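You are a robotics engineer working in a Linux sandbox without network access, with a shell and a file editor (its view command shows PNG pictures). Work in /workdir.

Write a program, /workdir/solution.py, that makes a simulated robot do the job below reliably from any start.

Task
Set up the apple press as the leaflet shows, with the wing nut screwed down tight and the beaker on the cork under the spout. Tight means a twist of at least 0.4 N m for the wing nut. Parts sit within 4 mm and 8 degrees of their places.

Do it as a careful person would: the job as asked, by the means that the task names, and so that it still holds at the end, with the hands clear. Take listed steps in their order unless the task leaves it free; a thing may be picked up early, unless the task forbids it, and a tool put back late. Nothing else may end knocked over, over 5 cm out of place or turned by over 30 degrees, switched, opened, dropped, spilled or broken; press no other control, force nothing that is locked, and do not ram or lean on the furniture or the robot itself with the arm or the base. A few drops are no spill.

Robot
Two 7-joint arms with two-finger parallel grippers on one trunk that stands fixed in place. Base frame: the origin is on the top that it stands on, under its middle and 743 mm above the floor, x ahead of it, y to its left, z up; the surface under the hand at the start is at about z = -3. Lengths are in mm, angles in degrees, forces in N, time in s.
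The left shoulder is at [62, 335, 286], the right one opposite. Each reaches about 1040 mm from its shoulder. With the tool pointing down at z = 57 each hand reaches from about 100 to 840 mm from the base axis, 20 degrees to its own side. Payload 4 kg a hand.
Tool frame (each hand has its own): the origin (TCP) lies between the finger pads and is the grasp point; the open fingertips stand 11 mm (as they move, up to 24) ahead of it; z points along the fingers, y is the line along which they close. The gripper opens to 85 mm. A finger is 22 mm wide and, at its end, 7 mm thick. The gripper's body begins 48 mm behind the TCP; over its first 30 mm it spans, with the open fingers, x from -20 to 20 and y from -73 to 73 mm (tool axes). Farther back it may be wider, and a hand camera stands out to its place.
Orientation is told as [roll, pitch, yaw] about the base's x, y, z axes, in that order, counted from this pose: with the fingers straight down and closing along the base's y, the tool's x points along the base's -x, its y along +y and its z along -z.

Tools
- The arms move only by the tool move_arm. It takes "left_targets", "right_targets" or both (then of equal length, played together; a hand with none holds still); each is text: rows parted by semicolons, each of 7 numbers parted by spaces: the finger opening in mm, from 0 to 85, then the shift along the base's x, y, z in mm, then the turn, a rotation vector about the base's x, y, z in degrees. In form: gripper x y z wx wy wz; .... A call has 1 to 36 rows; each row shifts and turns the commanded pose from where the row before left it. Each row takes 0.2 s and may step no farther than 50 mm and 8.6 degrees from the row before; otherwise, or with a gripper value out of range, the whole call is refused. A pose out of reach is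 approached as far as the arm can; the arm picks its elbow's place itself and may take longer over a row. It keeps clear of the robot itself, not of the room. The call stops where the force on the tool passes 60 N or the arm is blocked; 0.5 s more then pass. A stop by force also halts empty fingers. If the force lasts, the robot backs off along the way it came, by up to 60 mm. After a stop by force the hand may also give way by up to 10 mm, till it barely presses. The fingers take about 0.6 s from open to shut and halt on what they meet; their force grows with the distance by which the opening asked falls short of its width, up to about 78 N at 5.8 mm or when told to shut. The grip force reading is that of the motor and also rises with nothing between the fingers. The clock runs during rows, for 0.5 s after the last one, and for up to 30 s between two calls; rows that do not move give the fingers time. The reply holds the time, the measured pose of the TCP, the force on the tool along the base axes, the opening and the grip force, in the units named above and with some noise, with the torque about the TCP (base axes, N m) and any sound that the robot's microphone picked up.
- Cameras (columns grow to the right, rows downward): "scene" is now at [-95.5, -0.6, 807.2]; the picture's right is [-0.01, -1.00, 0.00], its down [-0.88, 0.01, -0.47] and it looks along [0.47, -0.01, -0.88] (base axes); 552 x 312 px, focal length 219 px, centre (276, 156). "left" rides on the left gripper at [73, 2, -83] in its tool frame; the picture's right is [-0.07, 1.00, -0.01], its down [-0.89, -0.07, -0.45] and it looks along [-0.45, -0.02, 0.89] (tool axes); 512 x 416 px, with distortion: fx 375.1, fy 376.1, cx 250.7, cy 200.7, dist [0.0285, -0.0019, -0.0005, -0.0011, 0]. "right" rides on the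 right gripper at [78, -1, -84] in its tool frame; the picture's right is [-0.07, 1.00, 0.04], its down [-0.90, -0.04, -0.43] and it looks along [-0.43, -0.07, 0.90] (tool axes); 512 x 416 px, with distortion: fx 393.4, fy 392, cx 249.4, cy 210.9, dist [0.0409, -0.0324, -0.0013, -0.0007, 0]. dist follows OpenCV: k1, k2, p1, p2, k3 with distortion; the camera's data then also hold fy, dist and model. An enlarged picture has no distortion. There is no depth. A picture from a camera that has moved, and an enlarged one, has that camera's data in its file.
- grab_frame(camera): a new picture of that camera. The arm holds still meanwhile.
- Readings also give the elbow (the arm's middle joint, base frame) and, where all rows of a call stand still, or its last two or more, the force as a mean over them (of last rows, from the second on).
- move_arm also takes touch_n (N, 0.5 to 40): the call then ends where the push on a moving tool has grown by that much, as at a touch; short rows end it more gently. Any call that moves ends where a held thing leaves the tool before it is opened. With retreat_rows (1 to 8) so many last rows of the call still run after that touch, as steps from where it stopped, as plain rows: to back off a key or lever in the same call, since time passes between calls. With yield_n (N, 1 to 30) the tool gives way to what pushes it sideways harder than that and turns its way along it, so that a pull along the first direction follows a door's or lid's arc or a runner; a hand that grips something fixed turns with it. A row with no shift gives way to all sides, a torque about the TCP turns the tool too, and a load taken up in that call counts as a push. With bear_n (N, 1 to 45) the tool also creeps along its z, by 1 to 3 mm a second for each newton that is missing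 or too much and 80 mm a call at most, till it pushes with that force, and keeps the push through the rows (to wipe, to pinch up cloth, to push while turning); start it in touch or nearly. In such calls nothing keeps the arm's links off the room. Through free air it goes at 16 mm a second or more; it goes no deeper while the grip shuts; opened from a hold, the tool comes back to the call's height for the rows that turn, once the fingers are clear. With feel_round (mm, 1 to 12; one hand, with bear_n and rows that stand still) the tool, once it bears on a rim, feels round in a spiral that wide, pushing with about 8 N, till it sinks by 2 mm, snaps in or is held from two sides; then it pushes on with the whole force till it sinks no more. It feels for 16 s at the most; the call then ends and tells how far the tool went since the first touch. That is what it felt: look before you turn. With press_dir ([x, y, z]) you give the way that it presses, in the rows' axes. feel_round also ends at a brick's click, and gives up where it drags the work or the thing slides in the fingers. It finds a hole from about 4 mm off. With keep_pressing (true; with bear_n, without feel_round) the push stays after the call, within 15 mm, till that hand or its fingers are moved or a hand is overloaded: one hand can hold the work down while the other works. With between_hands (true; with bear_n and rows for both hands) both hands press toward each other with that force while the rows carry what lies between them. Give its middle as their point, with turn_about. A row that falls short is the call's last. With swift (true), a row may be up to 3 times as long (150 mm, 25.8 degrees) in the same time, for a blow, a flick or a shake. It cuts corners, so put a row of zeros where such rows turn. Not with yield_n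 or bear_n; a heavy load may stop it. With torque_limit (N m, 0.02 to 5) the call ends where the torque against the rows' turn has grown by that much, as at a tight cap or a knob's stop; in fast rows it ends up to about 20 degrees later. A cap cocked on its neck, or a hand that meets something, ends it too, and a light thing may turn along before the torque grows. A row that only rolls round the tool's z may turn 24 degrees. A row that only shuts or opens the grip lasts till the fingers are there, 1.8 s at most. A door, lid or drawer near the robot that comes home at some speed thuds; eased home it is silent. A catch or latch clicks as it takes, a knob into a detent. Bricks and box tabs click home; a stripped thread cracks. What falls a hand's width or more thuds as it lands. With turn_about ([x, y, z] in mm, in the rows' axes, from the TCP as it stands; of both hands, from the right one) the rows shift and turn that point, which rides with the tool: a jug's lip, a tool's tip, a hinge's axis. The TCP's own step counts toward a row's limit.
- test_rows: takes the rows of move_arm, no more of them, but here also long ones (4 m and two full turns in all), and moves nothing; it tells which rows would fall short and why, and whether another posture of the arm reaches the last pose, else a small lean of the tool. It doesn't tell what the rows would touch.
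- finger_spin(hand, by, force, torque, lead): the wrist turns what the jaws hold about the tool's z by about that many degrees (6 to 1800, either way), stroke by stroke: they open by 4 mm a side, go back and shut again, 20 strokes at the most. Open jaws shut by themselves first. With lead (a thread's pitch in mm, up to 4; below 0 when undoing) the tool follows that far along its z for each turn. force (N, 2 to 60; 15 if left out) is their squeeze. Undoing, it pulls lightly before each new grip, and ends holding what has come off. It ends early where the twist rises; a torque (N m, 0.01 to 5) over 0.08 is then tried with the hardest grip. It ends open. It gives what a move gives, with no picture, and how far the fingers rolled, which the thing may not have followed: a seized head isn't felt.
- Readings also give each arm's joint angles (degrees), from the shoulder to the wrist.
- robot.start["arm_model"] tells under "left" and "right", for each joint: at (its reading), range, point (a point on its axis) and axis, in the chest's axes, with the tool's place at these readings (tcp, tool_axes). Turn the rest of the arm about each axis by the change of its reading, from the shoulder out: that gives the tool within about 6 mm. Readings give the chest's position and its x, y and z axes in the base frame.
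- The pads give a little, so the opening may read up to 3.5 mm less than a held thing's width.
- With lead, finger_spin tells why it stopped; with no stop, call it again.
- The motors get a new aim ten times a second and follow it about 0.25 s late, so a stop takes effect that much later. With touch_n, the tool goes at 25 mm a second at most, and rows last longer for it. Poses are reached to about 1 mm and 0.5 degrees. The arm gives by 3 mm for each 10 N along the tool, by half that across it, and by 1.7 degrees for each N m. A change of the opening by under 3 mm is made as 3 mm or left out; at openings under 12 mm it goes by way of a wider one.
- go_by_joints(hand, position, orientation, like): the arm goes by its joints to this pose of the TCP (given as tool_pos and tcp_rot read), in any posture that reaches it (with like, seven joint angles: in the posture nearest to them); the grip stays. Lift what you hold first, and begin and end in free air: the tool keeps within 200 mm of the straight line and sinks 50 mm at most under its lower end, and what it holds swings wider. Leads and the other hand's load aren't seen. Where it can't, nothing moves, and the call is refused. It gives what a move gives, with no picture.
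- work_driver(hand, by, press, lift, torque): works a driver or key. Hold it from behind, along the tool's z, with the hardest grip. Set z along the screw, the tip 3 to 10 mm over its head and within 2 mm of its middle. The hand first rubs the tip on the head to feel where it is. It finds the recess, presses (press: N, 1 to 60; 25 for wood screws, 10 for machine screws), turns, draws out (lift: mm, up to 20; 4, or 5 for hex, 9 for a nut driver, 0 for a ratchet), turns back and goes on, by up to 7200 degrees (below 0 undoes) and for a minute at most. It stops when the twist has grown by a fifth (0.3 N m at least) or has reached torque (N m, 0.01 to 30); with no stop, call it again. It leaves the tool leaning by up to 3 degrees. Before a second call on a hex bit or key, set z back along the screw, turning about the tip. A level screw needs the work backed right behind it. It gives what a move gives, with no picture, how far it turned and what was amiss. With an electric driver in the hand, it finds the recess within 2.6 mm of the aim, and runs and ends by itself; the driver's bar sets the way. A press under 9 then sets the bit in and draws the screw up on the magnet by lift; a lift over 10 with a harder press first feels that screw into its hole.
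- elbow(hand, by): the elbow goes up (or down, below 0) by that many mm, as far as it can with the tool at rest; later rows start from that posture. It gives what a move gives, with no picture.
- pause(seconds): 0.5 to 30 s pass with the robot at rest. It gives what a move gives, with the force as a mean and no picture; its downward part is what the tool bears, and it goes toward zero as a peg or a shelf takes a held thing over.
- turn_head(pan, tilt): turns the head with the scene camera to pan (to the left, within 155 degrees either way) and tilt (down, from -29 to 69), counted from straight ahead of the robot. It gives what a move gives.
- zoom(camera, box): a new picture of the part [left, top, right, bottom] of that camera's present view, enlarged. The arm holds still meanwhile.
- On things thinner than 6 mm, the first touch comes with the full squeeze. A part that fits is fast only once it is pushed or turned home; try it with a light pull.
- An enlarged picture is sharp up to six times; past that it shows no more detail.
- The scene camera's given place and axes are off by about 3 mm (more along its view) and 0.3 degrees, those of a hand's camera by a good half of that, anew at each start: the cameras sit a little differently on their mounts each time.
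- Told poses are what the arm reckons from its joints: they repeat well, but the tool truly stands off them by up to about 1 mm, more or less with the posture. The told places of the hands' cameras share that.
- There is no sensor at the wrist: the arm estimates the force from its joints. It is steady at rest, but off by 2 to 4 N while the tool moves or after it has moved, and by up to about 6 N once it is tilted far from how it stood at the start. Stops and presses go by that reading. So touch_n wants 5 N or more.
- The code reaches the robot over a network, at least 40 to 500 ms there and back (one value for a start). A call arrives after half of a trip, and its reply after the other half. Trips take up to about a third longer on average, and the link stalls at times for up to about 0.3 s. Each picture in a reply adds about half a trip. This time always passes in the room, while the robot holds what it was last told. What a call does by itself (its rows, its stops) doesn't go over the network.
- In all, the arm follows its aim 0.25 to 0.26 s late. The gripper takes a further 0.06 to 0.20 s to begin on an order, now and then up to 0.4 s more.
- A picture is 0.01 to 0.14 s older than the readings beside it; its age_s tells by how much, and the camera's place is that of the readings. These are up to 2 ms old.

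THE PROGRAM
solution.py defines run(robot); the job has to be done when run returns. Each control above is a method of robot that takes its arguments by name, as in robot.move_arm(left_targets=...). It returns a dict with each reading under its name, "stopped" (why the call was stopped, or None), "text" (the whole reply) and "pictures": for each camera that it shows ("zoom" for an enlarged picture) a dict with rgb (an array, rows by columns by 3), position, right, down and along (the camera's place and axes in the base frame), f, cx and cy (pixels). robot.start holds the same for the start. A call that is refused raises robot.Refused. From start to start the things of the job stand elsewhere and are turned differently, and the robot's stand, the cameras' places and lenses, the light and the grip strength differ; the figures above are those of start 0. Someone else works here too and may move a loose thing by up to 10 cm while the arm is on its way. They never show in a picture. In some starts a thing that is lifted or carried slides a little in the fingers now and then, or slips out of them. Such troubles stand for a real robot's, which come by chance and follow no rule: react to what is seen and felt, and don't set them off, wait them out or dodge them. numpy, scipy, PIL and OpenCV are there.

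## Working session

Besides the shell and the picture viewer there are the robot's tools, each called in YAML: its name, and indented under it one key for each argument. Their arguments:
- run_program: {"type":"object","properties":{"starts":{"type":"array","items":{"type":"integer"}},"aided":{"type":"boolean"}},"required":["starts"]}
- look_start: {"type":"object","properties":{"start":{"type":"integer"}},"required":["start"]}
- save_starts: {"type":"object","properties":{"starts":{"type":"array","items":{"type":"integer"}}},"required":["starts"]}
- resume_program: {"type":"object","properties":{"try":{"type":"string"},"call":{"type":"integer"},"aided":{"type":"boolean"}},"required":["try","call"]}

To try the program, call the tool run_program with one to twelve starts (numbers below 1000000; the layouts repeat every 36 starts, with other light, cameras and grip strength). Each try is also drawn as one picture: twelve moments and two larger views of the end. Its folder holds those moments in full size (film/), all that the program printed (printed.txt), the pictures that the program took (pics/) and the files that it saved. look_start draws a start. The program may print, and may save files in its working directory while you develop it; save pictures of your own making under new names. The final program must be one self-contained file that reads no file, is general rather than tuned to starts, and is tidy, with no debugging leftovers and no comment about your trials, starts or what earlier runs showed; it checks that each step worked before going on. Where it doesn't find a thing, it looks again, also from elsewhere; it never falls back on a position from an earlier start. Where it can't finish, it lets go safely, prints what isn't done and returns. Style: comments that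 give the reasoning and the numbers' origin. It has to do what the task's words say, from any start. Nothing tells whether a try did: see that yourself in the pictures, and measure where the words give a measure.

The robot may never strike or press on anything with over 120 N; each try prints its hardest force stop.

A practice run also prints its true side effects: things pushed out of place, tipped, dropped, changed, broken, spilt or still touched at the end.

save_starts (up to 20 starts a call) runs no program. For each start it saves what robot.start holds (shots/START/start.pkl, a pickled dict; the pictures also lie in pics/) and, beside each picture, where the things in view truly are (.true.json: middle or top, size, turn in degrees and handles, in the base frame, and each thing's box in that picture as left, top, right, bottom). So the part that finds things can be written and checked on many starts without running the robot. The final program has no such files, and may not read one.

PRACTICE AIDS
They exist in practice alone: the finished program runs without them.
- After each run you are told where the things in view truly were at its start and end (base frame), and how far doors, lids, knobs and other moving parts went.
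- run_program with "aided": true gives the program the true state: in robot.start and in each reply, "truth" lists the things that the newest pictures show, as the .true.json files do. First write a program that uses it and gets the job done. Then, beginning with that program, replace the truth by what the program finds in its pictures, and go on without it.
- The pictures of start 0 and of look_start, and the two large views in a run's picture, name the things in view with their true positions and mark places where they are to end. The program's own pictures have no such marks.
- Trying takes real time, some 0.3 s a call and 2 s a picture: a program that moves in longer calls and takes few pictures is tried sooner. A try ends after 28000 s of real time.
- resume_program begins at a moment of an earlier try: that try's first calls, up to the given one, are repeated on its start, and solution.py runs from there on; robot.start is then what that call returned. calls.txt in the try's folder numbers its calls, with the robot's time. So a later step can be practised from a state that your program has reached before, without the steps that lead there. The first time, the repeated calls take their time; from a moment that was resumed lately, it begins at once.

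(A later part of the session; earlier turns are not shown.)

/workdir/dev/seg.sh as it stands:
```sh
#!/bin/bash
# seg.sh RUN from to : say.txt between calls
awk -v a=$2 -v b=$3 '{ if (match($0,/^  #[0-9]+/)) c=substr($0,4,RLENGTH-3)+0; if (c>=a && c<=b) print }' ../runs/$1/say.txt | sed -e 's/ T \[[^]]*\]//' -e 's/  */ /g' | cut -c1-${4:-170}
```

```bash
cd /workdir/dev; grep -n -E "^!!|^@|lineup|Giving|Not done" ../runs/032_start12/say.txt | cut -c1-170 | sed -n 14,200p
```

```text
227:@ 167 ==== half-moon
252:@ 186 == pass right
282:>lineup [ 0.2 -1.5] x [-1.2  0.3  0.1 -0. ] sup 0.75 sh 0.45
289:@ 212 ==== block
313:>lineup [ 1.3 -0. ] x [ 0.8 -0.2  0.  -0.2] sup 0.89 sh 0.79
320:@ 232 ==== block
345:>lineup [-0.8  0. ] x [ 0.7  1.   0.1 -0. ] sup 0.85 sh 0.22
352:@ 253 ==== block
371:!! FAULT tilted block 70
375:!! Trying again, as fault.
377:@ 271 == recheck
390:@ 280 ==== block
427:>lineup [24.5 -0. ] x [ 0.2  0.9  0.1 -0.2] sup 0.92 sh 0.73
448:!! Trying again, as the block does not go down to its place.
462:@ 333 == recheck
474:@ 341 ==== block
510:>lineup [-25.   0.] x [-0.9  0.1  0.1  0.9] sup 0.88 sh 0.45
531:!! Trying again, as the block does not go down to its place.
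546:@ 394 == recheck
556:@ 400 ==== block
576:!! Trying again, as the block is not where it was.
578:@ 416 == recheck
588:@ 422 ==== block
623:>lineup [25.1  0. ] x [-0.1  0.5 -0.   0.2] sup 0.91 sh 0.28
644:!! Trying again, as the block does not go down to its place.
659:@ 474 == recheck
669:@ 480 ==== block
705:>lineup [-25.1   0. ] x [-1.3 -0.4  0.1 -0. ] sup 0.85 sh 0.63
726:!! Trying again, as the block does not go down to its place.
740:@ 532 == recheck
750:@ 538 ==== block
785:>lineup [25.  0.] x [ 0.4  0.6  0.2 -0. ] sup 0.93 sh 0.27
806:!! Trying again, as the block does not go down to its place.
821:@ 590 == recheck
831:@ 596 ==== block
865:>lineup [-25.   0.] x [ 0.8  0.9  0.  -0.1] sup 0.91 sh 0.85
886:!! Trying again, as the block does not go down to its place.
901:@ 647 == recheck
911:@ 653 ==== block
945:>lineup [24.5  0. ] x [-1.3  0.7  0.3 -0.1] sup 0.96 sh 0.25
956:@ 685 ==== block
973:@ 697 == pass right
1003:>lineup [-25.3   0. ] x [-1.4  0.3  0.1 -0. ] sup 0.89 sh 0.14
1024:!! Trying again, as the block does not go down to its place.
1039:@ 745 == recheck
1048:@ 751 ==== block
1083:>lineup [25.3  0. ] x [-0.1  0.2  0.3  0.1] sup 0.90 sh 0.46
1104:!! Trying again, as the block does not go down to its place.
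1119:@ 803 == recheck
1128:@ 809 ==== block
1163:>lineup [25.4  0. ] x [-0.1  0.7  0.1  0.3] sup 0.96 sh 0.03
1184:!! Trying again, as the block does not go down to its place.
1199:@ 861 == recheck
1208:@ 867 ==== block
1243:>lineup [-25.5   0. ] x [-0.9  0.  -0.   0.3] sup 0.85 sh 0.31
1264:!! Trying again, as the block does not go down to its place.
1279:@ 919 == recheck
1288:@ 925 ==== block
1340:>lineup [25.9  0. ] x [-1.4 -0.1  0.   0. ] sup 0.88 sh 0.28
1361:!! Trying again, as the block does not go down to its place.
1376:@ 992 == recheck
1389:@ 1001 ==== block
1426:>lineup [-25.6   0. ] x [ 1.  -0.6  0.4 -0. ] sup 0.91 sh 0.77
1447:!! Trying again, as the block does not go down to its place.
1462:@ 1055 == recheck
1472:@ 1061 ==== block
1509:>lineup [-25.3   0. ] x [-0.9 -0.1  0.1  0.1] sup 0.85 sh 0.43
1530:!! Trying again, as the block does not go down to its place.
1545:@ 1115 == recheck
1556:@ 1122 ==== block
1593:>lineup [-25.6   0. ] x [0.8 0.7 0.2 0. ] sup 0.84 sh 0.77
1614:!! Trying again, as the block does not go down to its place.
1628:@ 1175 == recheck
1640:@ 1183 ==== block
1695:>lineup [25.8  0. ] x [-0.3  0.8  0.1 -0.1] sup 0.89 sh 0.74
1716:!! Trying again, as the block does not go down to its place.
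1730:@ 1252 == recheck
1742:@ 1260 ==== block
1777:>lineup [25.6  0. ] x [-0.4  1.4  0.2 -0.1] sup 0.86 sh 0.69
1798:!! Trying again, as the block does not go down to its place.
1812:@ 1311 == recheck
1825:@ 1320 ==== block
1870:@ 1360 ==== block
1894:>lineup [ 0.8 -0. ] x [ 0.7 -0.1 -0.1  0. ] sup 0.88 sh 0.43
1915:!! Trying again, as the block does not go down to its place.
1930:@ 1402 == recheck
1939:@ 1408 ==== block
1974:>lineup [0.8 0. ] x [ 0.7 -0.2 -0.1  0.2] sup 0.87 sh 0.43
1995:!! Trying again, as the block does not go down to its place.
2010:@ 1460 == recheck
2019:@ 1466 ==== block
2054:>lineup [0.2 0. ] x [ 1.7 -0.2  0.1 -0.3] sup 0.83 sh 0.49
2075:!! Trying again, as the block does not go down to its place.
2089:@ 1517 == recheck
2100:@ 1525 ==== block
2135:>lineup [-0.4  0. ] x [1.1 1.  0.  0.3] sup 0.83 sh 0.22
2156:!! Trying again, as the block does not go down to its place.
2171:@ 1577 == recheck
2181:@ 1584 ==== block
2216:>lineup [-0.4  0. ] x [1.3 0.6 0.  0.4] sup 0.86 sh 0.25
2237:!! Trying again, as the block does not go down to its place.
2252:@ 1636 == recheck
2261:@ 1642 ==== block
2296:>lineup [-0.6  0. ] x [0.9 0.8 0.2 0.2] sup 0.87 sh 0.22
2317:!! Trying again, as the block does not go down to its place.
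2332:@ 1694 == recheck
2341:@ 1700 ==== block
2376:>lineup [0.8 0. ] x [0.9 0.4 0.2 0.4] sup 0.79 sh 0.06
2397:!! Trying again, as the block does not go down to its place.
2412:@ 1752 == recheck
2422:@ 1759 ==== block
2457:>lineup [-0.3  0. ] x [1.3 0.6 0.1 0.3] sup 0.79 sh 0.21
2478:!! Trying again, as the block does not go down to its place.
2493:@ 1811 == recheck
2502:@ 1817 ==== block
2539:>lineup [-0.1  0. ] x [ 1.6 -0.4 -0.   0.6] sup 0.81 sh 0.37
2560:!! Trying again, as the block does not go down to its place.
2575:@ 1871 == recheck
2584:@ 1877 ==== block
2622:>lineup [ 0.2 -0. ] x [ 1.8 -0.6  0.1  0.1] sup 0.78 sh 0.49
2643:!! Trying again, as the block does not go down to its place.
2658:@ 1932 == recheck
2668:@ 1939 ==== block
2704:>lineup [0.5 0. ] x [ 1.9 -0.8  0.2 -1.4] sup 0.70 sh 0.37
2725:!! Trying again, as the block does not go down to its place.
2740:@ 1992 == recheck
2750:@ 1999 ==== block
2775:@ 2020 ==== block
2799:>lineup [0.3 0. ] x [ 1.5 -0.5 -0.1  0.6] sup 0.87 sh 0.43
2820:!! Trying again, as the block does not go down to its place.
2835:@ 2062 == recheck
2844:@ 2068 ==== block
2880:>lineup [0.9 0. ] x [ 1.4 -0.3 -0.2  0.5] sup 0.85 sh 0.46
2901:!! Trying again, as the block does not go down to its place.
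2916:@ 2121 == recheck
2925:@ 2127 ==== block
2960:>lineup [-1.1  0. ] x [ 0.8 -0.4 -0.1 -1.4] sup 0.82 sh 0.35
2981:!! Trying again, as the block does not go down to its place.
2996:@ 2179 == recheck
3005:@ 2185 ==== block
3042:>lineup [-1.  0.] x [ 0.8 -0.2  0.2 -1.3] sup 0.78 sh 0.33
3063:!! Trying again, as the block does not go down to its place.
3078:@ 2239 == recheck
3088:@ 2246 ==== block
3124:>lineup [-0.3  0. ] x [ 1.3 -0.3 -0.   0.7] sup 0.72 sh 0.34
3145:!! Trying again, as the block does not go down to its place.
3159:@ 2298 == recheck
3170:@ 2306 ==== block
3205:>lineup [-0.9  0. ] x [ 1.  -0.4  0.1 -0.9] sup 0.78 sh 0.31
3226:!! Trying again, as the block does not go down to its place.
3240:@ 2357 == recheck
3251:@ 2365 ==== block
3286:>lineup [0.3 0. ] x [ 1.4 -0.3 -0.2  0.6] sup 0.84 sh 0.50
3307:!! Trying again, as the block does not go down to its place.
3322:@ 2417 == recheck
3331:@ 2423 ==== block
3366:>lineup [0.3 0. ] x [ 1.5 -0.5 -0.1  0.5] sup 0.88 sh 0.46
3387:!! Trying again, as the block does not go down to its place.
3402:@ 2475 == recheck
3411:@ 2481 ==== block
3448:>lineup [-0.4  0. ] x [ 1.9 -0.4  0.   1.3] sup 0.74 sh 0.49
3469:!! Trying again, as the block does not go down to its place.
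3484:@ 2535 == recheck
3494:@ 2542 ==== block
3529:>lineup [0.6 0. ] x [0.9 0.5 0.2 0.7] sup 0.91 sh 0.08
3550:!! Trying again, as the block does not go down to its place.
3565:@ 2594 == recheck
3575:@ 2601 ==== block
3610:>lineup [0.2 0. ] x [1.7 0.9 0.1 0.7] sup 0.78 sh 0.21
3631:!! Trying again, as the block does not go down to its place.
3646:@ 2653 == recheck
3655:@ 2659 ==== block
3690:>lineup [0.4 0. ] x [ 1.9 -0.1 -0.1  0.4] sup 0.83 sh 0.47
3711:!! Trying again, as the block does not go down to its place.
```

```bash
cd /workdir/dev; cat src/20_shapes.py | sed -n 95,186p
```

```text
        moved = copy.copy(self)
        moved.pose, moved.scale = pose, scale or self.scale
        return moved

    def distance(self, points):
        local = apply(inverse(self.frame), points)
        return self.scale * np.min([solid.distance(local) for solid in self.solids], axis=0)

    def gap_to(self, other, far=30.0):
        """The free gap to another thing, below 0 where they overlap and `far` at the most."""
        gap = far
        if norm(self.centre - other.centre) < self.radius + other.radius + far:
            for a, b in ((self, other), (other, self)):
                points = a.points
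                near = points[norm(points - b.centre) < b.radius + far]
                gap = min(gap, b.distance(near).min(initial=far))
        return gap

    def hides(self, points, eye):
        hidden = np.zeros(len(points), bool)
        near = balls_hide(np.r_[self.centre, self.radius + 2][None], points, eye)
        if near.any():
            back = inverse(self.frame)
            local, eye = apply(back, points[near]), apply(back, eye)
            hidden[near] = np.any([solid.hides(local, eye) for solid in self.solids], axis=0)
        return hidden

    def edges(self, eye):
        """Edge points and directions, in the thing's own frame, that face this eye."""
        eye = apply(inverse(self.frame), eye)
        edges = np.vstack([solid.edges(eye) for solid in self.solids])
        return edges[~np.any([solid.hides(edges[:, :3], eye) for solid in self.solids], axis=0)]


def faces(part):
    """The poses in which a part rests over the origin, the upright one first."""
    turns = [turn(x, y) for x, y in [(0, 0), *FACES.get(part.kind, ())]]
    return [shift(*-part.at(pose).foot) @ pose for pose in turns]


def twins(kind, pose, free=False):
    """The poses in which a part looks the same, or all turns if its turn is free."""
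    pitch = 20 if free or kind in ROUND else 360 if kind == "half-moon" else 180
    return [pose @ turn(z=yaw) for yaw in range(0, 360, pitch)]


def apart(a, b):
    """How far the edges of two things of a kind are from one another."""
    return cdist(a.points[::7], b.points).min(axis=1).max()


def around(thing, margin):
    """Points that enclose a thing with a margin."""
    return (thing.points[::5, None] + margin * np.vstack([np.eye(3), -np.eye(3)])).reshape(-1, 3)


def balls_hide(balls, points, eye):
    """Which points lie behind any of the balls (rows of x, y, z, radius)."""
    rays, centres = points - eye, balls[:, :3] - eye
    square = np.sum(rays ** 2, axis=1)[:, None]
    dots = rays @ centres.T
    t = np.clip(dots / square, 0, 1)
    miss = np.sum(centres ** 2, axis=1) - 2 * t * dots + t * t * square
    return (miss < balls[:, 3] ** 2).any(axis=1)


def fingertip(opening):
    """How far the tips stand ahead of the TCP: each finger swings on a link of 57 mm."""
    return np.sqrt(57.15 ** 2 - (opening / 2 - 5) ** 2) - 32.4


PAD_HALF, PAD_LENGTH, PAD_THICK, PAD_RUBBER = 11, 37.5, 6.65, 1.55


@functools.lru_cache(maxsize=None)
def gripper(opening, camera=None):
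    """The gripper in its tool frame, as the other hand's camera shows it from two sides."""
    y, tip = opening / 2, fingertip(opening)
    solids = [Box((-20, -73, -100), (20, 73, -48)), Tube(0, 39, -170, -100),
              Box((-55, -18, -126), (-31, 18, -84))]                    # plug housing
    for side in (-1, 1):
        solids += [Box((-PAD_HALF, side * y, tip - PAD_LENGTH),
                       (PAD_HALF, side * (y + PAD_THICK), tip)),
                   Box((-7.5, side * (y + 6), tip - 40), (7.5, side * (y + 12.5), tip - 5)),
                   Box((-14, side * y, tip - 56), (14, side * (y + 31), tip - 38)),
                   Box((-18, side * y, -60), (18, side * min(73, y + 46), tip - 53))]
    if camera:
        x, y, z = camera
        solids += [Box((x - 16, y - 18, z - 34), (x + 26, y + 18, z + 8)),
                   Box((35, -12, -134), (x, 12, z - 16)),               # its bracket
                   Box((35, -50, -170), (80, 50, -138))]                # the wrist's housing
    return Thing("hand", np.eye(4), solids=solids)
```

```bash
cd /workdir/dev; ./seg.sh 032_start12 672 690 200; echo ......; ./seg.sh 032_start12 1311 1362 200 | grep -v "go [lr]"; echo .....;  ./seg.sh 032_start12 1378 1410 200
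```

```text
 #672 t1495 mo l [467.9 318.8 134.5] F [ 1.1 -0.9 -1.2] w 20.4 68.7 
 pic 238 left check_hold
>hold x [-0.9 0. 0.4 -0. -0.5 0.1] sup 0.98 sh 0.48 
 #674 t1500 go l [ 279.6 -106.6 333.9] F [ 0.2 -0.2 -1.1] w 20.4 68.4 
 pic 239 left check_hold
>hold x [-0.4 0.1 0.8 -0. 0.3 -0.1] sup 0.98 sh 0.49 
 #676 t1501 mo l [ 279.3 -107. 335.3] F [-0.3 0.2 -1.4] w 20.4 68.1 
 #677 t1506 mo l [ 280. -106.7 226.5] F [-0.3 -1.3 1.1] w 20.4 68.7 
 pic 240 left line_up
>hold x [-0.1 0.1 0.6 0. 0.6 0. ] sup 0.96 sh 0.60 
>lineup [24.5 0. ] x [-1.3 0.7 0.3 -0.1] sup 0.96 sh 0.25
 #679 t1510 mo l [ 280.3 -132.4 217.9] F [ 0.5 -1.8 1.1] w 20.4 69.0 stopped in row 15 (left hand): touch
 #680 t1511 mo l [ 280.1 -132.3 222.5] F [-0.5 -0.9 -0.8] w 20.4 68.5 
 pic 241 left check_hold
>hold x [-0.4 -0. 0.4 0.1 -0.5 -0.1] sup 0.97 sh 0.59 
 #682 t1513 mo l [ 281.1 -133.7 218. ] F [-0.1 -0.6 1.7] w 20.4 68.5 stopped in row 5 (left hand): touch
>short 2.3
 #683 t1515 mo l [ 281.1 -133.7 217.9] F [-0.2 -0.6 0.8] w 25.2 0.1 
 #684 t1517 mo l [ 280.5 -145.8 307.4] F [ 1. -0.9 -1.4] w 25.2 0.0 
 pic 242 left fit_part
>inspect x [-0.1 -1.4 -0.3 -0.3 -0.3 0.1] sup 0.66 sh 1.00 | seat 
@ 685 ==== block
>search [] [('wi', 142, 269), ('pr', 414, -415), ('be', 427, -65), ('bl', 290, 323)]
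 #686 t1522 go l [459.8 429.8 492.4] F [ 0.9 0.6 -0.2] w 25.2 0.1 
 #687 t1526 go l [-35.1 710.7 347.3] F [-0.2 0. -1.8] w 25.2 0.0 
 #688 t1529 go r [ 518.3 -313.6 468.3] F [-0.6 -1. 0.3] w 25.2 0.1 
 #689 t1533 go r [275.8 290.8 117.8] F [ 1.2 -2.1 -0.7] w 25.2 0.1 
>take block [290.7 323.6 8.2] right g0.0 c0.6 w20.4 lean 0
 #690 t1534 mo r [276.9 290.3 117.7] F [ 0.4 -1.5 -0.4] w 42.2 0.0 
 pic 243 right locate
>locate x [ 1.5 1.1 -0. -0.2] sup 0.83 sh 0.99 
......
 #1311 t2868 mo r [479.3 93.6 111.9] F [ 0.1 -1.1 1.3] w 25.2 0.1 
@ 1311 == recheck
 pic 472 left views_round
 pic 473 left views_round
 pic 474 left views_round
>inspect x [-1.4 0.1 -0.9 0.1 0.2 0.2] sup 0.73 sh 0.87 err [-2. -1. -2.8] yaw -0 tilt 0/0 | seat err [-0.6 -1.2 -1.9] yaw -1 tilt 0/0
>inspect x [-1.3 0.3 -0.6 -0.3 -0.9 0.4] sup 0.71 sh 0.87 err [-1.8 -0.7 -2.6] yaw 0 tilt 0/1 | seat err [-0.5 -1. -2. ] yaw 0 tilt 0/0
>recheck 4
@ 1320 ==== block
 pic 475 scene survey
 pic 476 scene survey
 pic 477 scene survey
 pic 478 scene survey
 pic 479 left views_round
 pic 480 left views_round
 pic 481 left views_round
>examine block [427.9 142.4 -2. ] 28 [0.76] [(array([430.6, 143. , 8.2]), 'err [-1.4 1. 0.2] yaw -0 tilt 0/0')]
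 pic 482 left search
 pic 483 left views_round
 pic 484 left views_round
 pic 485 left views_round
>examine block [253.5 -58. 174. ] 120 [0.55, 0.55, 0.56, 0.56, 0.57, 0.59, 0.64, 0.68, 0.69] [(array([254.2, -57.3, 176.5]), 'err [ 0.2 -0.3 0.5] yaw -1 tilt 0/0')]
 pic 486 left search
 pic 487 scene survey
 pic 488 scene survey
 pic 489 scene survey
 pic 490 scene survey
 pic 491 right search
 pic 492 right search
 pic 493 right search
 pic 494 left views_round
 pic 495 left views_round
 pic 496 left views_round
>examine block [ 255.5 -118.4 223.7] 120 [0.56, 0.56, 0.61, 0.62, 0.66, 0.69, 0.69, 0.71, 0.72] [(array([335.1, -67.6, 37.2]), 'err [ 81.1 -10.6 -138.8] yaw -87 tilt 0/28')]
>search [] [('wi', 142, 269), ('pr', 414, -415), ('be', 427, -65), ('bl', 468, 342), ('bl', 430, 142), ('bl', 254, -57), ('bl', 335, -67)]
@ 1360 ==== block
>search [] [('wi', 142, 269), ('pr', 414, -415), ('be', 427, -65), ('bl', 468, 342), ('bl', 430, 142), ('bl', 335, -67)]
>take block [430.6 143. 8.2] left g0.0 c0.9 w20.4 lean 8
 #1362 t3077 mo l [457.6 115.4 119.7] F [-0.3 -0.8 -0.5] w 42.2 0.0 
 pic 497 left locate
>locate x [1.5 0.1 0. 0.1] sup 0.98 sh 1.00 err [0. 1.1 0.3] yaw -0 tilt 0/0
.....
 #1378 t3106 mo l [ 228.7 -105.6 223.2] F [ 0.4 0.5 -1.7] w 20.4 68.6 
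 pic 502 left check_hold
>hold x [-0.1 0. -0.5 0. -0.5 -0.1] sup 0.95 sh 0.76 err [ 0.1 0.7 -0.1] yaw -0 tilt 1/0
 #1380 t3108 mo l [ 227.1 -105.6 218.9] F [ 0.3 0.1 -0.4] w 20.4 68.7 stopped in row 6 (left hand): touch
 #1381 t3109 mo l [ 227.1 -105.6 223.3] F [ 1. 0.1 -1.9] w 20.4 69.2 
 pic 503 left check_hold
>hold x [ 0.4 0. -0.4 0. -0.2 -0. ] sup 0.94 sh 0.76 err [ 0.9 -0.3 0.4] yaw -0 tilt 0/0
 #1383 t3111 mo l [ 230. -105.9 218.7] F [ 0.2 0.3 -0.5] w 20.4 68.1 stopped in row 6 (left hand): touch
 #1384 t3112 mo l [ 229.9 -105.6 223.5] F [ 1.5 -1.8 -1.5] w 20.4 68.9 
 pic 504 left check_hold
>hold x [-0.1 -0. 0. -0. -0.1 0. ] sup 0.95 sh 0.75 err [ 0.7 -0.3 0.5] yaw -0 tilt 0/0
 #1386 t3114 mo l [ 224.9 -106. 218.7] F [-0.1 0.1 1. ] w 20.4 69.5 stopped in row 7 (left hand): touch
 #1387 t3115 mo l [ 225.4 -105.9 223.1] F [ 0.4 0. -1.4] w 20.4 68.5 
 pic 505 left check_hold
>hold x [ 0.1 0. -0. 0. -0.2 -0.1] sup 0.95 sh 0.78 err [ 0.4 -0.6 0.3] yaw 0 tilt 0/0
 #1389 t3118 mo l [ 231.1 -105.8 218.7] F [-0.1 -0.5 -0.5] w 20.4 68.2 stopped in row 7 (left hand): touch
 #1390 t3118 mo l [ 231.1 -105.5 223.4] F [ 0.3 -0.3 -1.4] w 20.4 68.7 
 pic 506 left check_hold
>hold x [-0.2 0. 0.2 0. 0.2 -0. ] sup 0.94 sh 0.84 err [-0.1 -0.3 0.4] yaw 0 tilt 0/0
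!! Trying again, as the block does not go down to its place.
 #1392 t3120 mo l [ 231.1 -105.4 223.3] F [ 0.5 -0.3 -1.4] w 20.4 68.9 
 #1393 t3123 mo l [ 229.3 -105.4 333.3] F [ 0.5 -0.4 -2.1] w 20.4 69.2 
 pic 507 left check_hold
>hold x [ 0.1 0.1 0. 0. -0.2 -0.1] sup 0.90 sh 0.87 err [ 0.2 -0.2 0.3] yaw 0 tilt 0/0
 #1395 t3126 go l [310.1 122.7 276.9] F [ 0.7 -1.1 0.1] w 20.4 69.1 
 #1396 t3128 go l [412.8 123.6 135. ] F [1.2 1.1 0.9] w 20.4 69.3 
 pic 508 left check_hold
>hold x [-0.2 0. 0.2 0. -0.5 -0. ] sup 0.95 sh 0.87 err [ 0.2 -0.5 -0.4] yaw 0 tilt 0/1
 #1398 t3129 mo l [412.7 124.3 135.5] F [ 1.5 -0.3 -1. ] w 20.4 68.5 
 #1399 t3137 mo l [412.7 124. 32.6] F [0.7 0.9 0.4] w 20.4 68.6 
 #1400 t3139 mo l [412.6 124. 29.8] F [-0.2 0.2 -0.1] w 20.4 68.8 stopped in row 2 (left hand): touch
>short -0.6
 #1401 t3140 mo l [412.6 124. 29.8] F [-0.2 0. -0.5] w 25.2 0.1 
 #1402 t3142 mo l [402.9 114.2 118.7] F [-0.1 0.4 -0.3] w 25.2 0.2 
@ 1402 == recheck
 #1403 t3146 go l [231.5 9.6 339.6] F [ 1.4 -0.4 -0.2] w 25.2 0.0 
 pic 509 left views_round
 #1405 t3151 go l [321.4 -34.4 339. ] F [ 0. -0.5 0.7] w 25.2 0.1 
 pic 510 left views_round
 #1407 t3156 go l [260.3 -83.1 351.2] F [-0.1 0.1 -0.3] w 25.2 0.0 
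 pic 511 left views_round
>inspect x [ 0.8 -0.1 -0.9 -0.8 -0. 0.8] sup 0.84 sh 1.00 err [ 1. -0.4 -0.5] yaw 0 tilt 0/1 | seat err [ 0.2 -0.3 0.5] yaw -1 tilt 0/0
>recheck 5
@ 1408 ==== block
 pic 512 scene survey
 pic 513 scene survey
 pic 514 scene survey
 pic 515 scene survey
```

```bash
cd /workdir/dev; grep -n -E "^!!|^@|examine|Giving|Not done" ../runs/032_start16/say.txt | cut -c1-200 | head -90; cat pf.py fault.py
```

```text
30:@ 27 ==== drain board
61:@ 49 ==== basket
89:!! Trying again, as the left arm cannot go that far.
94:!! Trying again, as the right arm cannot go that far.
107:@ 82 == recheck
109:@ 82 ==== basket
123:>examine basket [542.4 330.1  -6.6] 28 [0.53] []
130:>examine basket [544.1 329.6  27.3] 120 [0.32, 0.33, 0.33, 0.33, 0.33, 0.37, 0.4, 0.42, 0.56] []
150:>examine basket [319.6   2.3 212.6] 120 [0.43, 0.43, 0.43, 0.44, 0.46, 0.47, 0.48, 0.49, 0.6] [(array([370.7,  18.8,  60.3]), 'err [-173.3 -311.2   33.3] yaw 0 tilt 0/71')]
159:!! Trying again, as the basket is not where it was.
161:@ 127 == recheck
163:@ 127 ==== basket
171:>examine basket [370.7  18.8  60.3] 120 [] []
186:>examine basket [543.5 329.9  -6.6] 28 [0.67] [(array([544.3, 331.1,  27.3]), 'err [0.3 1.1 0.3] yaw 0 tilt 0/0')]
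213:!! Trying again, as the left arm cannot go that far.
218:!! Trying again, as the right arm cannot go that far.
219:@ 171 == recheck
221:@ 171 ==== basket
264:@ 202 ==== half-moon
280:!! FAULT tilted half-moon 108
284:!! Trying again, as fault.
286:@ 217 == recheck
288:@ 217 ==== half-moon
301:>examine half-moon [385.7 275.4  -6.6] 28 [0.72] [(array([387.2, 276.2,   4.7]), 'err [ 0.2  0.2 -0.3] yaw 0 tilt 180/180')]
332:@ 249 ==== half-moon
348:@ 260 == pass right
374:!! FAULT tilted half-moon 111
378:!! Trying again, as fault.
380:@ 282 == recheck
392:@ 291 ==== half-moon
404:>examine half-moon [ 440.8 -224.5   -6.6] 28 [0.89] [(array([ 441.6, -225.2,    4.7]), 'err [-0.4 -0.2 -0.3] yaw 0 tilt 180/180')]
418:@ 311 == pass right
457:!! Trying again, as the half-moon does not seem to sit right.
458:@ 338 == recheck
470:@ 347 ==== half-moon
487:>examine half-moon [291.7  37.1 144.3] 120 [0.52, 0.52, 0.52, 0.52, 0.53, 0.54, 0.54, 0.55, 0.83] [(array([289.4,  39.4, 144.9]), 'err [ 0.4 -0.6  0.9] yaw 0 tilt 0/0')]
517:@ 382 ==== block
532:!! Trying again, as the right arm was stopped: stopped in row 7 (right hand): the held thing left the tool; the commanded pose is now the measured one.
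536:@ 395 == recheck
547:@ 402 ==== block
559:>examine block [177.8  54.2  -6.6] 28 [0.93] [(array([177.7,  53.7,   3. ]), 'err [-0.3 -0.3  0. ] yaw -0 tilt 0/0')]
590:@ 433 ==== block
623:@ 455 ==== block
639:!! FAULT tilted block 98
643:!! Trying again, as fault.
645:@ 470 == recheck
655:@ 476 ==== block
666:>examine block [ 371.2 -339.2   -6.6] 28 [0.87] [(array([ 371.7, -340.6,    3. ]), 'err [-0.3  0.4  0. ] yaw 0 tilt 0/0')]
698:@ 507 ==== block
714:!! FAULT tilted block 99
718:!! Trying again, as fault.
720:@ 522 == recheck
730:@ 529 ==== block
741:>examine block [ 405.6 -330.3   -6.6] 28 [0.86] [(array([ 406.8, -332.5,    3. ]), 'err [-0.2 -0.5  0. ] yaw -1 tilt 180/180')]
757:@ 550 == pass left
796:@ 578 ==== pressure plate
814:!! FAULT tilted pressure plate 74
818:!! Trying again, as fault.
820:@ 595 == recheck
830:@ 601 ==== pressure plate
844:>examine pressure plate [176.9 466.   -6.6] 28 [0.44] []
852:>examine pressure plate [256.6 333.2 170.1] 120 [0.38, 0.44, 0.45, 0.46, 0.46, 0.48, 0.49, 0.51, 0.53] []
874:>examine pressure plate [319.6   2.3 212.6] 120 [0.6, 0.64, 0.65, 0.65, 0.67, 0.69, 0.7, 0.71, 0.72] [(array([412.2, -15. ,  30. ]), 'err [ 228.2 -470.    27. ] yaw 0 tilt 180/99')]
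881:!! Trying again, as the pressure plate is not where it was.
883:@ 647 == recheck
894:@ 654 ==== pressure plate
907:>examine pressure plate [412.2 -15.   30. ] 120 [0.4, 0.4, 0.41, 0.42, 0.46, 0.47, 0.6, 0.71, 0.72] [(array([397.1,  26.4,  32.3]), 'err [ 213.1 -428.6   29.3] yaw 0 tilt 180/74')]
909:!! Trying again, as no pressure plate was found within reach.
910:@ 666 == recheck
920:@ 672 ==== pressure plate
922:!! Trying again, as no pressure plate was found within reach.
923:@ 672 == recheck
933:@ 678 ==== pressure plate
935:!! Trying again, as no pressure plate was found within reach.
936:@ 678 == recheck
946:@ 684 ==== pressure plate
948:!! Trying again, as no pressure plate was found within reach.
949:@ 684 == recheck
959:@ 690 ==== pressure plate
961:!! Trying again, as no pressure plate was found within reach.
962:@ 690 == recheck
972:@ 696 ==== pressure plate
974:!! Trying again, as no pressure plate was found within reach.
975:@ 696 == recheck
985:@ 702 ==== pressure plate
987:!! Trying again, as no pressure plate was found within reach.
988:@ 702 == recheck
998:@ 708 ==== pressure plate
1000:!! Trying again, as no pressure plate was found within reach.
1001:@ 708 == recheck
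P_FAULT,P_PRESS=0.75,0.0
# development only: lets go of parts on purpose, to practise the recovery
FR=[None]; DROPPED=collections.Counter(); _bring=Job.bring
def bring(J,arm,seats):
    if FR[0] is None: FR[0]=np.random.default_rng(int(abs(J.press.pose[0,3])*100))
    R=FR[0]; kind=arm.held.kind; key=(kind,len(J.fitted))
    if len(arm.team)>1 or kind in('basket','drain board') or DROPPED[key] or norm((seats[0]-J.press.pose)[:2,3])>130: return _bring(J,arm,seats)
    DROPPED[key]+=1; u=R.random()
    if u>(P_FAULT if kind!='block' else P_FAULT/2): return _bring(J,arm,seats)
    if R.random()<P_PRESS:
        _bring(J,arm,seats); arm.move(stepped(arm.aim,[*R.normal(0,18,2),0],[0,0,R.normal(0,15)])); back=arm.aim; say('!! FAULT over press',kind)
    else:
        back=arm.aim; best=[]
        for _ in range(60):
            e=stepped(back,R.uniform(0,40)*UP)@turn(y=R.uniform(-110,110))@turn(x=R.uniform(-70,70))
            q=arm.posture; ok=True
            for t in np.linspace(.1,1,10):
                q,g=arm.chain.solve(q,between(back,e,t),margin=8); ok&=g[0] and J.gaps(arm,q,arm.held,True).min()>5
                if not ok: break
            if ok: best.append((tilt_of(e@arm.held.pose),e))
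        if best: arm.move(max(best,key=lambda b:b[0])[1])
        say('!! FAULT tilted',kind,round(tilt_of(arm.pose@arm.held.pose)))
    arm.grip(85); arm.grip(0); J.gone.append(arm.held.at(arm.pose@arm.held.pose)); arm.held=None; arm.move(back)
    raise Trouble('fault')
Job.bring=bring
```

```bash
cd /workdir/dev; cat src/37_fallen.py; sed -n 95,200p src/30_vision.py
```

```text
# --------------------------------------------------------------------------------------
# A part that has fallen may lie any way up, and on or against other things. Pictures
# from several sides tell how.
# --------------------------------------------------------------------------------------


def centred(part, pose, centre):
    """The part turned as in this pose, with its middle at that point."""
    return part.at(shift(*(centre - part.at(pose).centre)) @ pose)


def at_rest(part, table):
    """A part that is seen about on the table, or about on one of its faces, is exactly so."""
    up, pose = part.pose[2, :3], part.pose
    for face in faces(part):
        for twin in twins(part.kind, face) if part.has_heading else [face]:
            if up @ twin[2, :3] > np.cos(np.radians(3)):
                pose = part.pose @ turn(*np.degrees(np.cross(twin[2, :3], up)))
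    part = centred(part, pose, part.centre)
    high = part.foot[2] - table
    return part.at(stepped(part.pose, -high * UP)) if high < 3 else part


def edge_field(view, per_mm):
    """Which way the picture's edges run, as doubled angles, smeared over 2 mm to each side."""
    down, right = np.gradient(cv2.GaussianBlur(view.image, (0, 0), 0.4 * per_mm), axis=(0, 1))
    steps = -np.sum((right + 1j * down) ** 2, axis=-1) * per_mm ** 2
    field = steps / (np.abs(steps) + (2 * CLEAR_STEP) ** 2)
    return ndimage.gaussian_filter(field.astype(np.complex64), 2 * per_mm)


def likely_poses(views, part, centres, screens, count=10):
    """Tries the part at all the centres, in many attitudes; returns the best matches."""
    middle = centres.mean(axis=0)
    attitudes = [turn(z=yaw) @ face for face in faces(part) for yaw in range(0, 360, 6)]
    attitudes += [turn(*spin) for spin in Rotation.random(700, 0).as_rotvec(degrees=True)]
    things = [centred(part, pose, middle) for pose in attitudes]
    scores = np.zeros((len(things), len(centres)))
    for view in views:
        seen, away = view.sees(centres, screens), norm(middle - view.eye)
        if not seen.any():
            continue
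        field = edge_field(view, view.focal / away)
        field = np.dstack([field.real, field.imag])
        at = view.project(centres[seen]).astype(np.float32)[:, None]
        size = (away / norm(centres[seen] - view.eye)).astype(np.float32)[:, None, None]
        for score, thing in zip(scores, things):
            edges = thing.edges(view.eye)
            edges = edges[np.linspace(0, len(edges) - 1, 40).astype(int)]
            pixels = view.project(apply(thing.frame, edges[:, :3]))
            x, y = (view.project(apply(thing.frame, edges[:, :3] + edges[:, 3:])) - pixels).T
            wanted = np.float32(np.c_[x * x - y * y, 2 * x * y] / (x * x + y * y + 1e-9)[:, None])
            found = cv2.remap(field, at + size * np.float32(pixels - view.project(middle)), None,
                              cv2.INTER_NEAREST)
            score[seen] += found.reshape(len(at), -1) @ wanted.ravel()
    best = []
    for k in np.argsort(-scores.max(axis=1))[:300]:
        thing = centred(part, things[k].pose, centres[scores[k].argmax()])
        if len(best) < count and all(apart(thing, other) > 7 for other in best):
            best.append(thing)
    return best


def recognise(views, part, centres, screens):
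    """How sure it is (0 to 1) that the part's middle is near one of the centres, and its pose."""
    def refined(thing, reach):
        model = floating(thing)
        result = fit(views, [(model, screens)], reach * np.array([1, 1, 1, 2, 2, 2]))
        return result, model(result.x, None)

    def explained(found):
        # Of two poses that fit, the true one is that which accounts for more edges.
        return (found[0].support - 0.4) * sum(probe.count for probe in found[0].probes)

    _, thing = max((refined(refined(thing, 3)[1], 1.5)
                    for thing in likely_poses(views, part, centres, screens)), key=explained)
    # The coarse search hardly tells a part's ends and sides apart, so all of them are tried.
    result, thing = max((refined(centred(part, thing.pose @ turn(x=roll), thing.centre), 1.5)
                         for roll in (0, 90, 180, 270)), key=explained)
    in_sight = sum(probe.share for probe in result.probes)
    return result.support * min(1, np.sqrt(in_sight / 1.2)), thing
        score = self.peaks * np.exp(-0.5 * (self.offsets / width) ** 2)
        return self.offsets[score.argmax(axis=1)], score.max(axis=1)

    def votes(self, changes, width):
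        """How well the edges would lie on steps after each of these parameter changes."""
        width = 2 * max(width * self.per_mm, 1.0)
        bell = np.exp(-0.5 * (np.arange(-int(2 * width), int(2 * width) + 1) / width) ** 2)
        spread = np.exp(ndimage.grey_dilation(np.log(self.peaks + 0.02),
                                              structure=np.log(bell)[None], mode="nearest"))
        rows = np.arange(0, self.count, 1 + self.count // 250)
        columns = 2 * (changes @ self.slopes[rows].T - self.offsets[0]) + 0.5
        columns = np.clip(columns, 0, len(self.offsets) - 1).astype(int)
        return spread[rows, columns].mean(axis=1) * self.count


Fit = collections.namedtuple("Fit", "x support share probes")


def fit(views, models, spread, search=None, start=None):
    """Finds the parameters x that lay the models' edges on the pictures.

    A model is (place, screens): place(x, view) gives the thing, and the screens may hide it.
    `spread` is how far each parameter is expected to be from 0. A wide random search over
    `search` comes first, because an edge easily locks on to its neighbour; least squares
    follow. Support is the mean weight of the edges (0 to 1), share the part of them in sight.
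    """
    spread = np.array(spread, float)
    search = spread if search is None else np.array(search, float)
    x = np.zeros(len(spread)) if start is None else np.array(start, float)
    random = np.random.default_rng(0)

    def probe(reach):
        probes = [Probe(view, place, x, screens, reach)
                  for view in views for place, screens in models]
        return [p for p in probes if p.count]

    for part in (1.0, 0.4) if search.any() else ():
        probes = probe(4 * part * search.max())
        if probes:
            draws = np.vstack([np.zeros(len(x)), random.normal(size=(2500, len(x)))])
            changes = draws * search * part
            votes = sum(p.votes(changes, 0.2 * part * search.max()) for p in probes)
            x = x + changes[np.argmax(votes * (1 - 0.01 * norm(draws * (search > 0)) ** 2))]
    for width in (1.0, 0.7, 0.5, 0.4, 0.4):
        probes = probe(3 * width)
        if not probes:
            return Fit(x, 0.0, 0.0, [])
        matrix, pull = np.diag(spread ** -2.0), -x / spread ** 2
        for p in probes:
            offset, weight = p.nearest(width)
            # An edge point is good to a pixel, and to 0.6 mm for the sake of the bevels; as
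            # neighbours err alike, all of them count as 30 at the most.
            weight = weight / (1 + (0.6 * p.per_mm) ** 2) * min(1, 30 / p.count)
            matrix += p.slopes.T @ (p.slopes * weight[:, None])
            pull += p.slopes.T @ (offset * weight)
        x = x + np.linalg.solve(matrix, pull)
    support = np.concatenate([p.nearest(0.6)[1] for p in probes]).mean()
    return Fit(x, support, max(p.share for p in probes), probes)


def grid(x_range, y_range, pitch):
    """Points (rows, columns, 3) over a rectangle at z = 0."""
    x, y = np.meshgrid(np.arange(*x_range, pitch), np.arange(*y_range, pitch), indexing="ij")
    return np.dstack([x, y, 0.0 * x])


def find_tray(view):
    """The middle of the press's tray: a green disc of 150 mm with no green around it."""
    points = grid((-200, 950), (-800, 800), 5) + [0, 0, TRAY_FLOOR]
    seen = view.sees(points.reshape(-1, 3)).reshape(points.shape[:2])
    if not seen.any():
        return None
    colour = view.sample(view.project(points))
    green = colour[..., 1] - colour[..., 0]
    green = np.clip((green - np.median(green[seen]) - 0.15) / 0.2, 0, 1) * seen
    radius = norm(grid((-110, 111), (-110, 111), 5))
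    disc, ring = radius < 70, (radius > 88) & (radius < 110)
    score = cv2.filter2D(green, -1, disc / disc.sum() - ring / ring.sum())
    return points.reshape(-1, 3)[score.argmax()] if score.max() > 0.3 else None


def fit_press(view, wide, tray):
    """The press's place, turn and scale, from an enlarged picture and one of the whole bench."""
    found = []
    for scale in (0.94, 1.0, 1.06):
        # Up or down the line of sight to the tray at this scale; then all the way round.
        ray = tray - view.eye
        x, y, _ = view.eye + ray * (scale * 86 + TABLE_GUESS - view.eye[2]) / ray[2]
        bowl = Thing("press", shift(x, y, TABLE_GUESS), scale, SOLIDS["press"][2:4])
        result = fit([view], [(sized(bowl), ())], (6, 6, 1e-3, 2))
        found.append((result.support, sized(bowl)(result.x, view)))
    bowl = max(found, key=lambda item: item[0])[1]
    board = Thing("press", bowl.pose, bowl.scale, [SOLIDS["press"][k] for k in (0, 1, 4)])
    bench = Thing("bench", bowl.pose, solids=[BENCH])
    scores = []
    for yaw in range(0, 360, 2):
        probes = [(Probe(picture, sized(thing), np.array([0, 0, yaw, 0.0]), [bowl], 3 * slack), slack)
                  for picture, thing, slack in ((view, board, 2), (wide, bench, 6))]
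        scores.append(sum(p.nearest(slack)[1].sum() / (p.count + 40)
                          for p, slack in probes if p.count))
    press = Thing("press", bowl.pose @ turn(z=2 * np.argmax(scores)), bowl.scale)
    result = fit([view], [(sized(press), ())], (2, 2, 2, 1))
    return sized(press)(result.x, view), result


TABLE_GUESS = -3.0   # the task's height of the table, till it is measured
```

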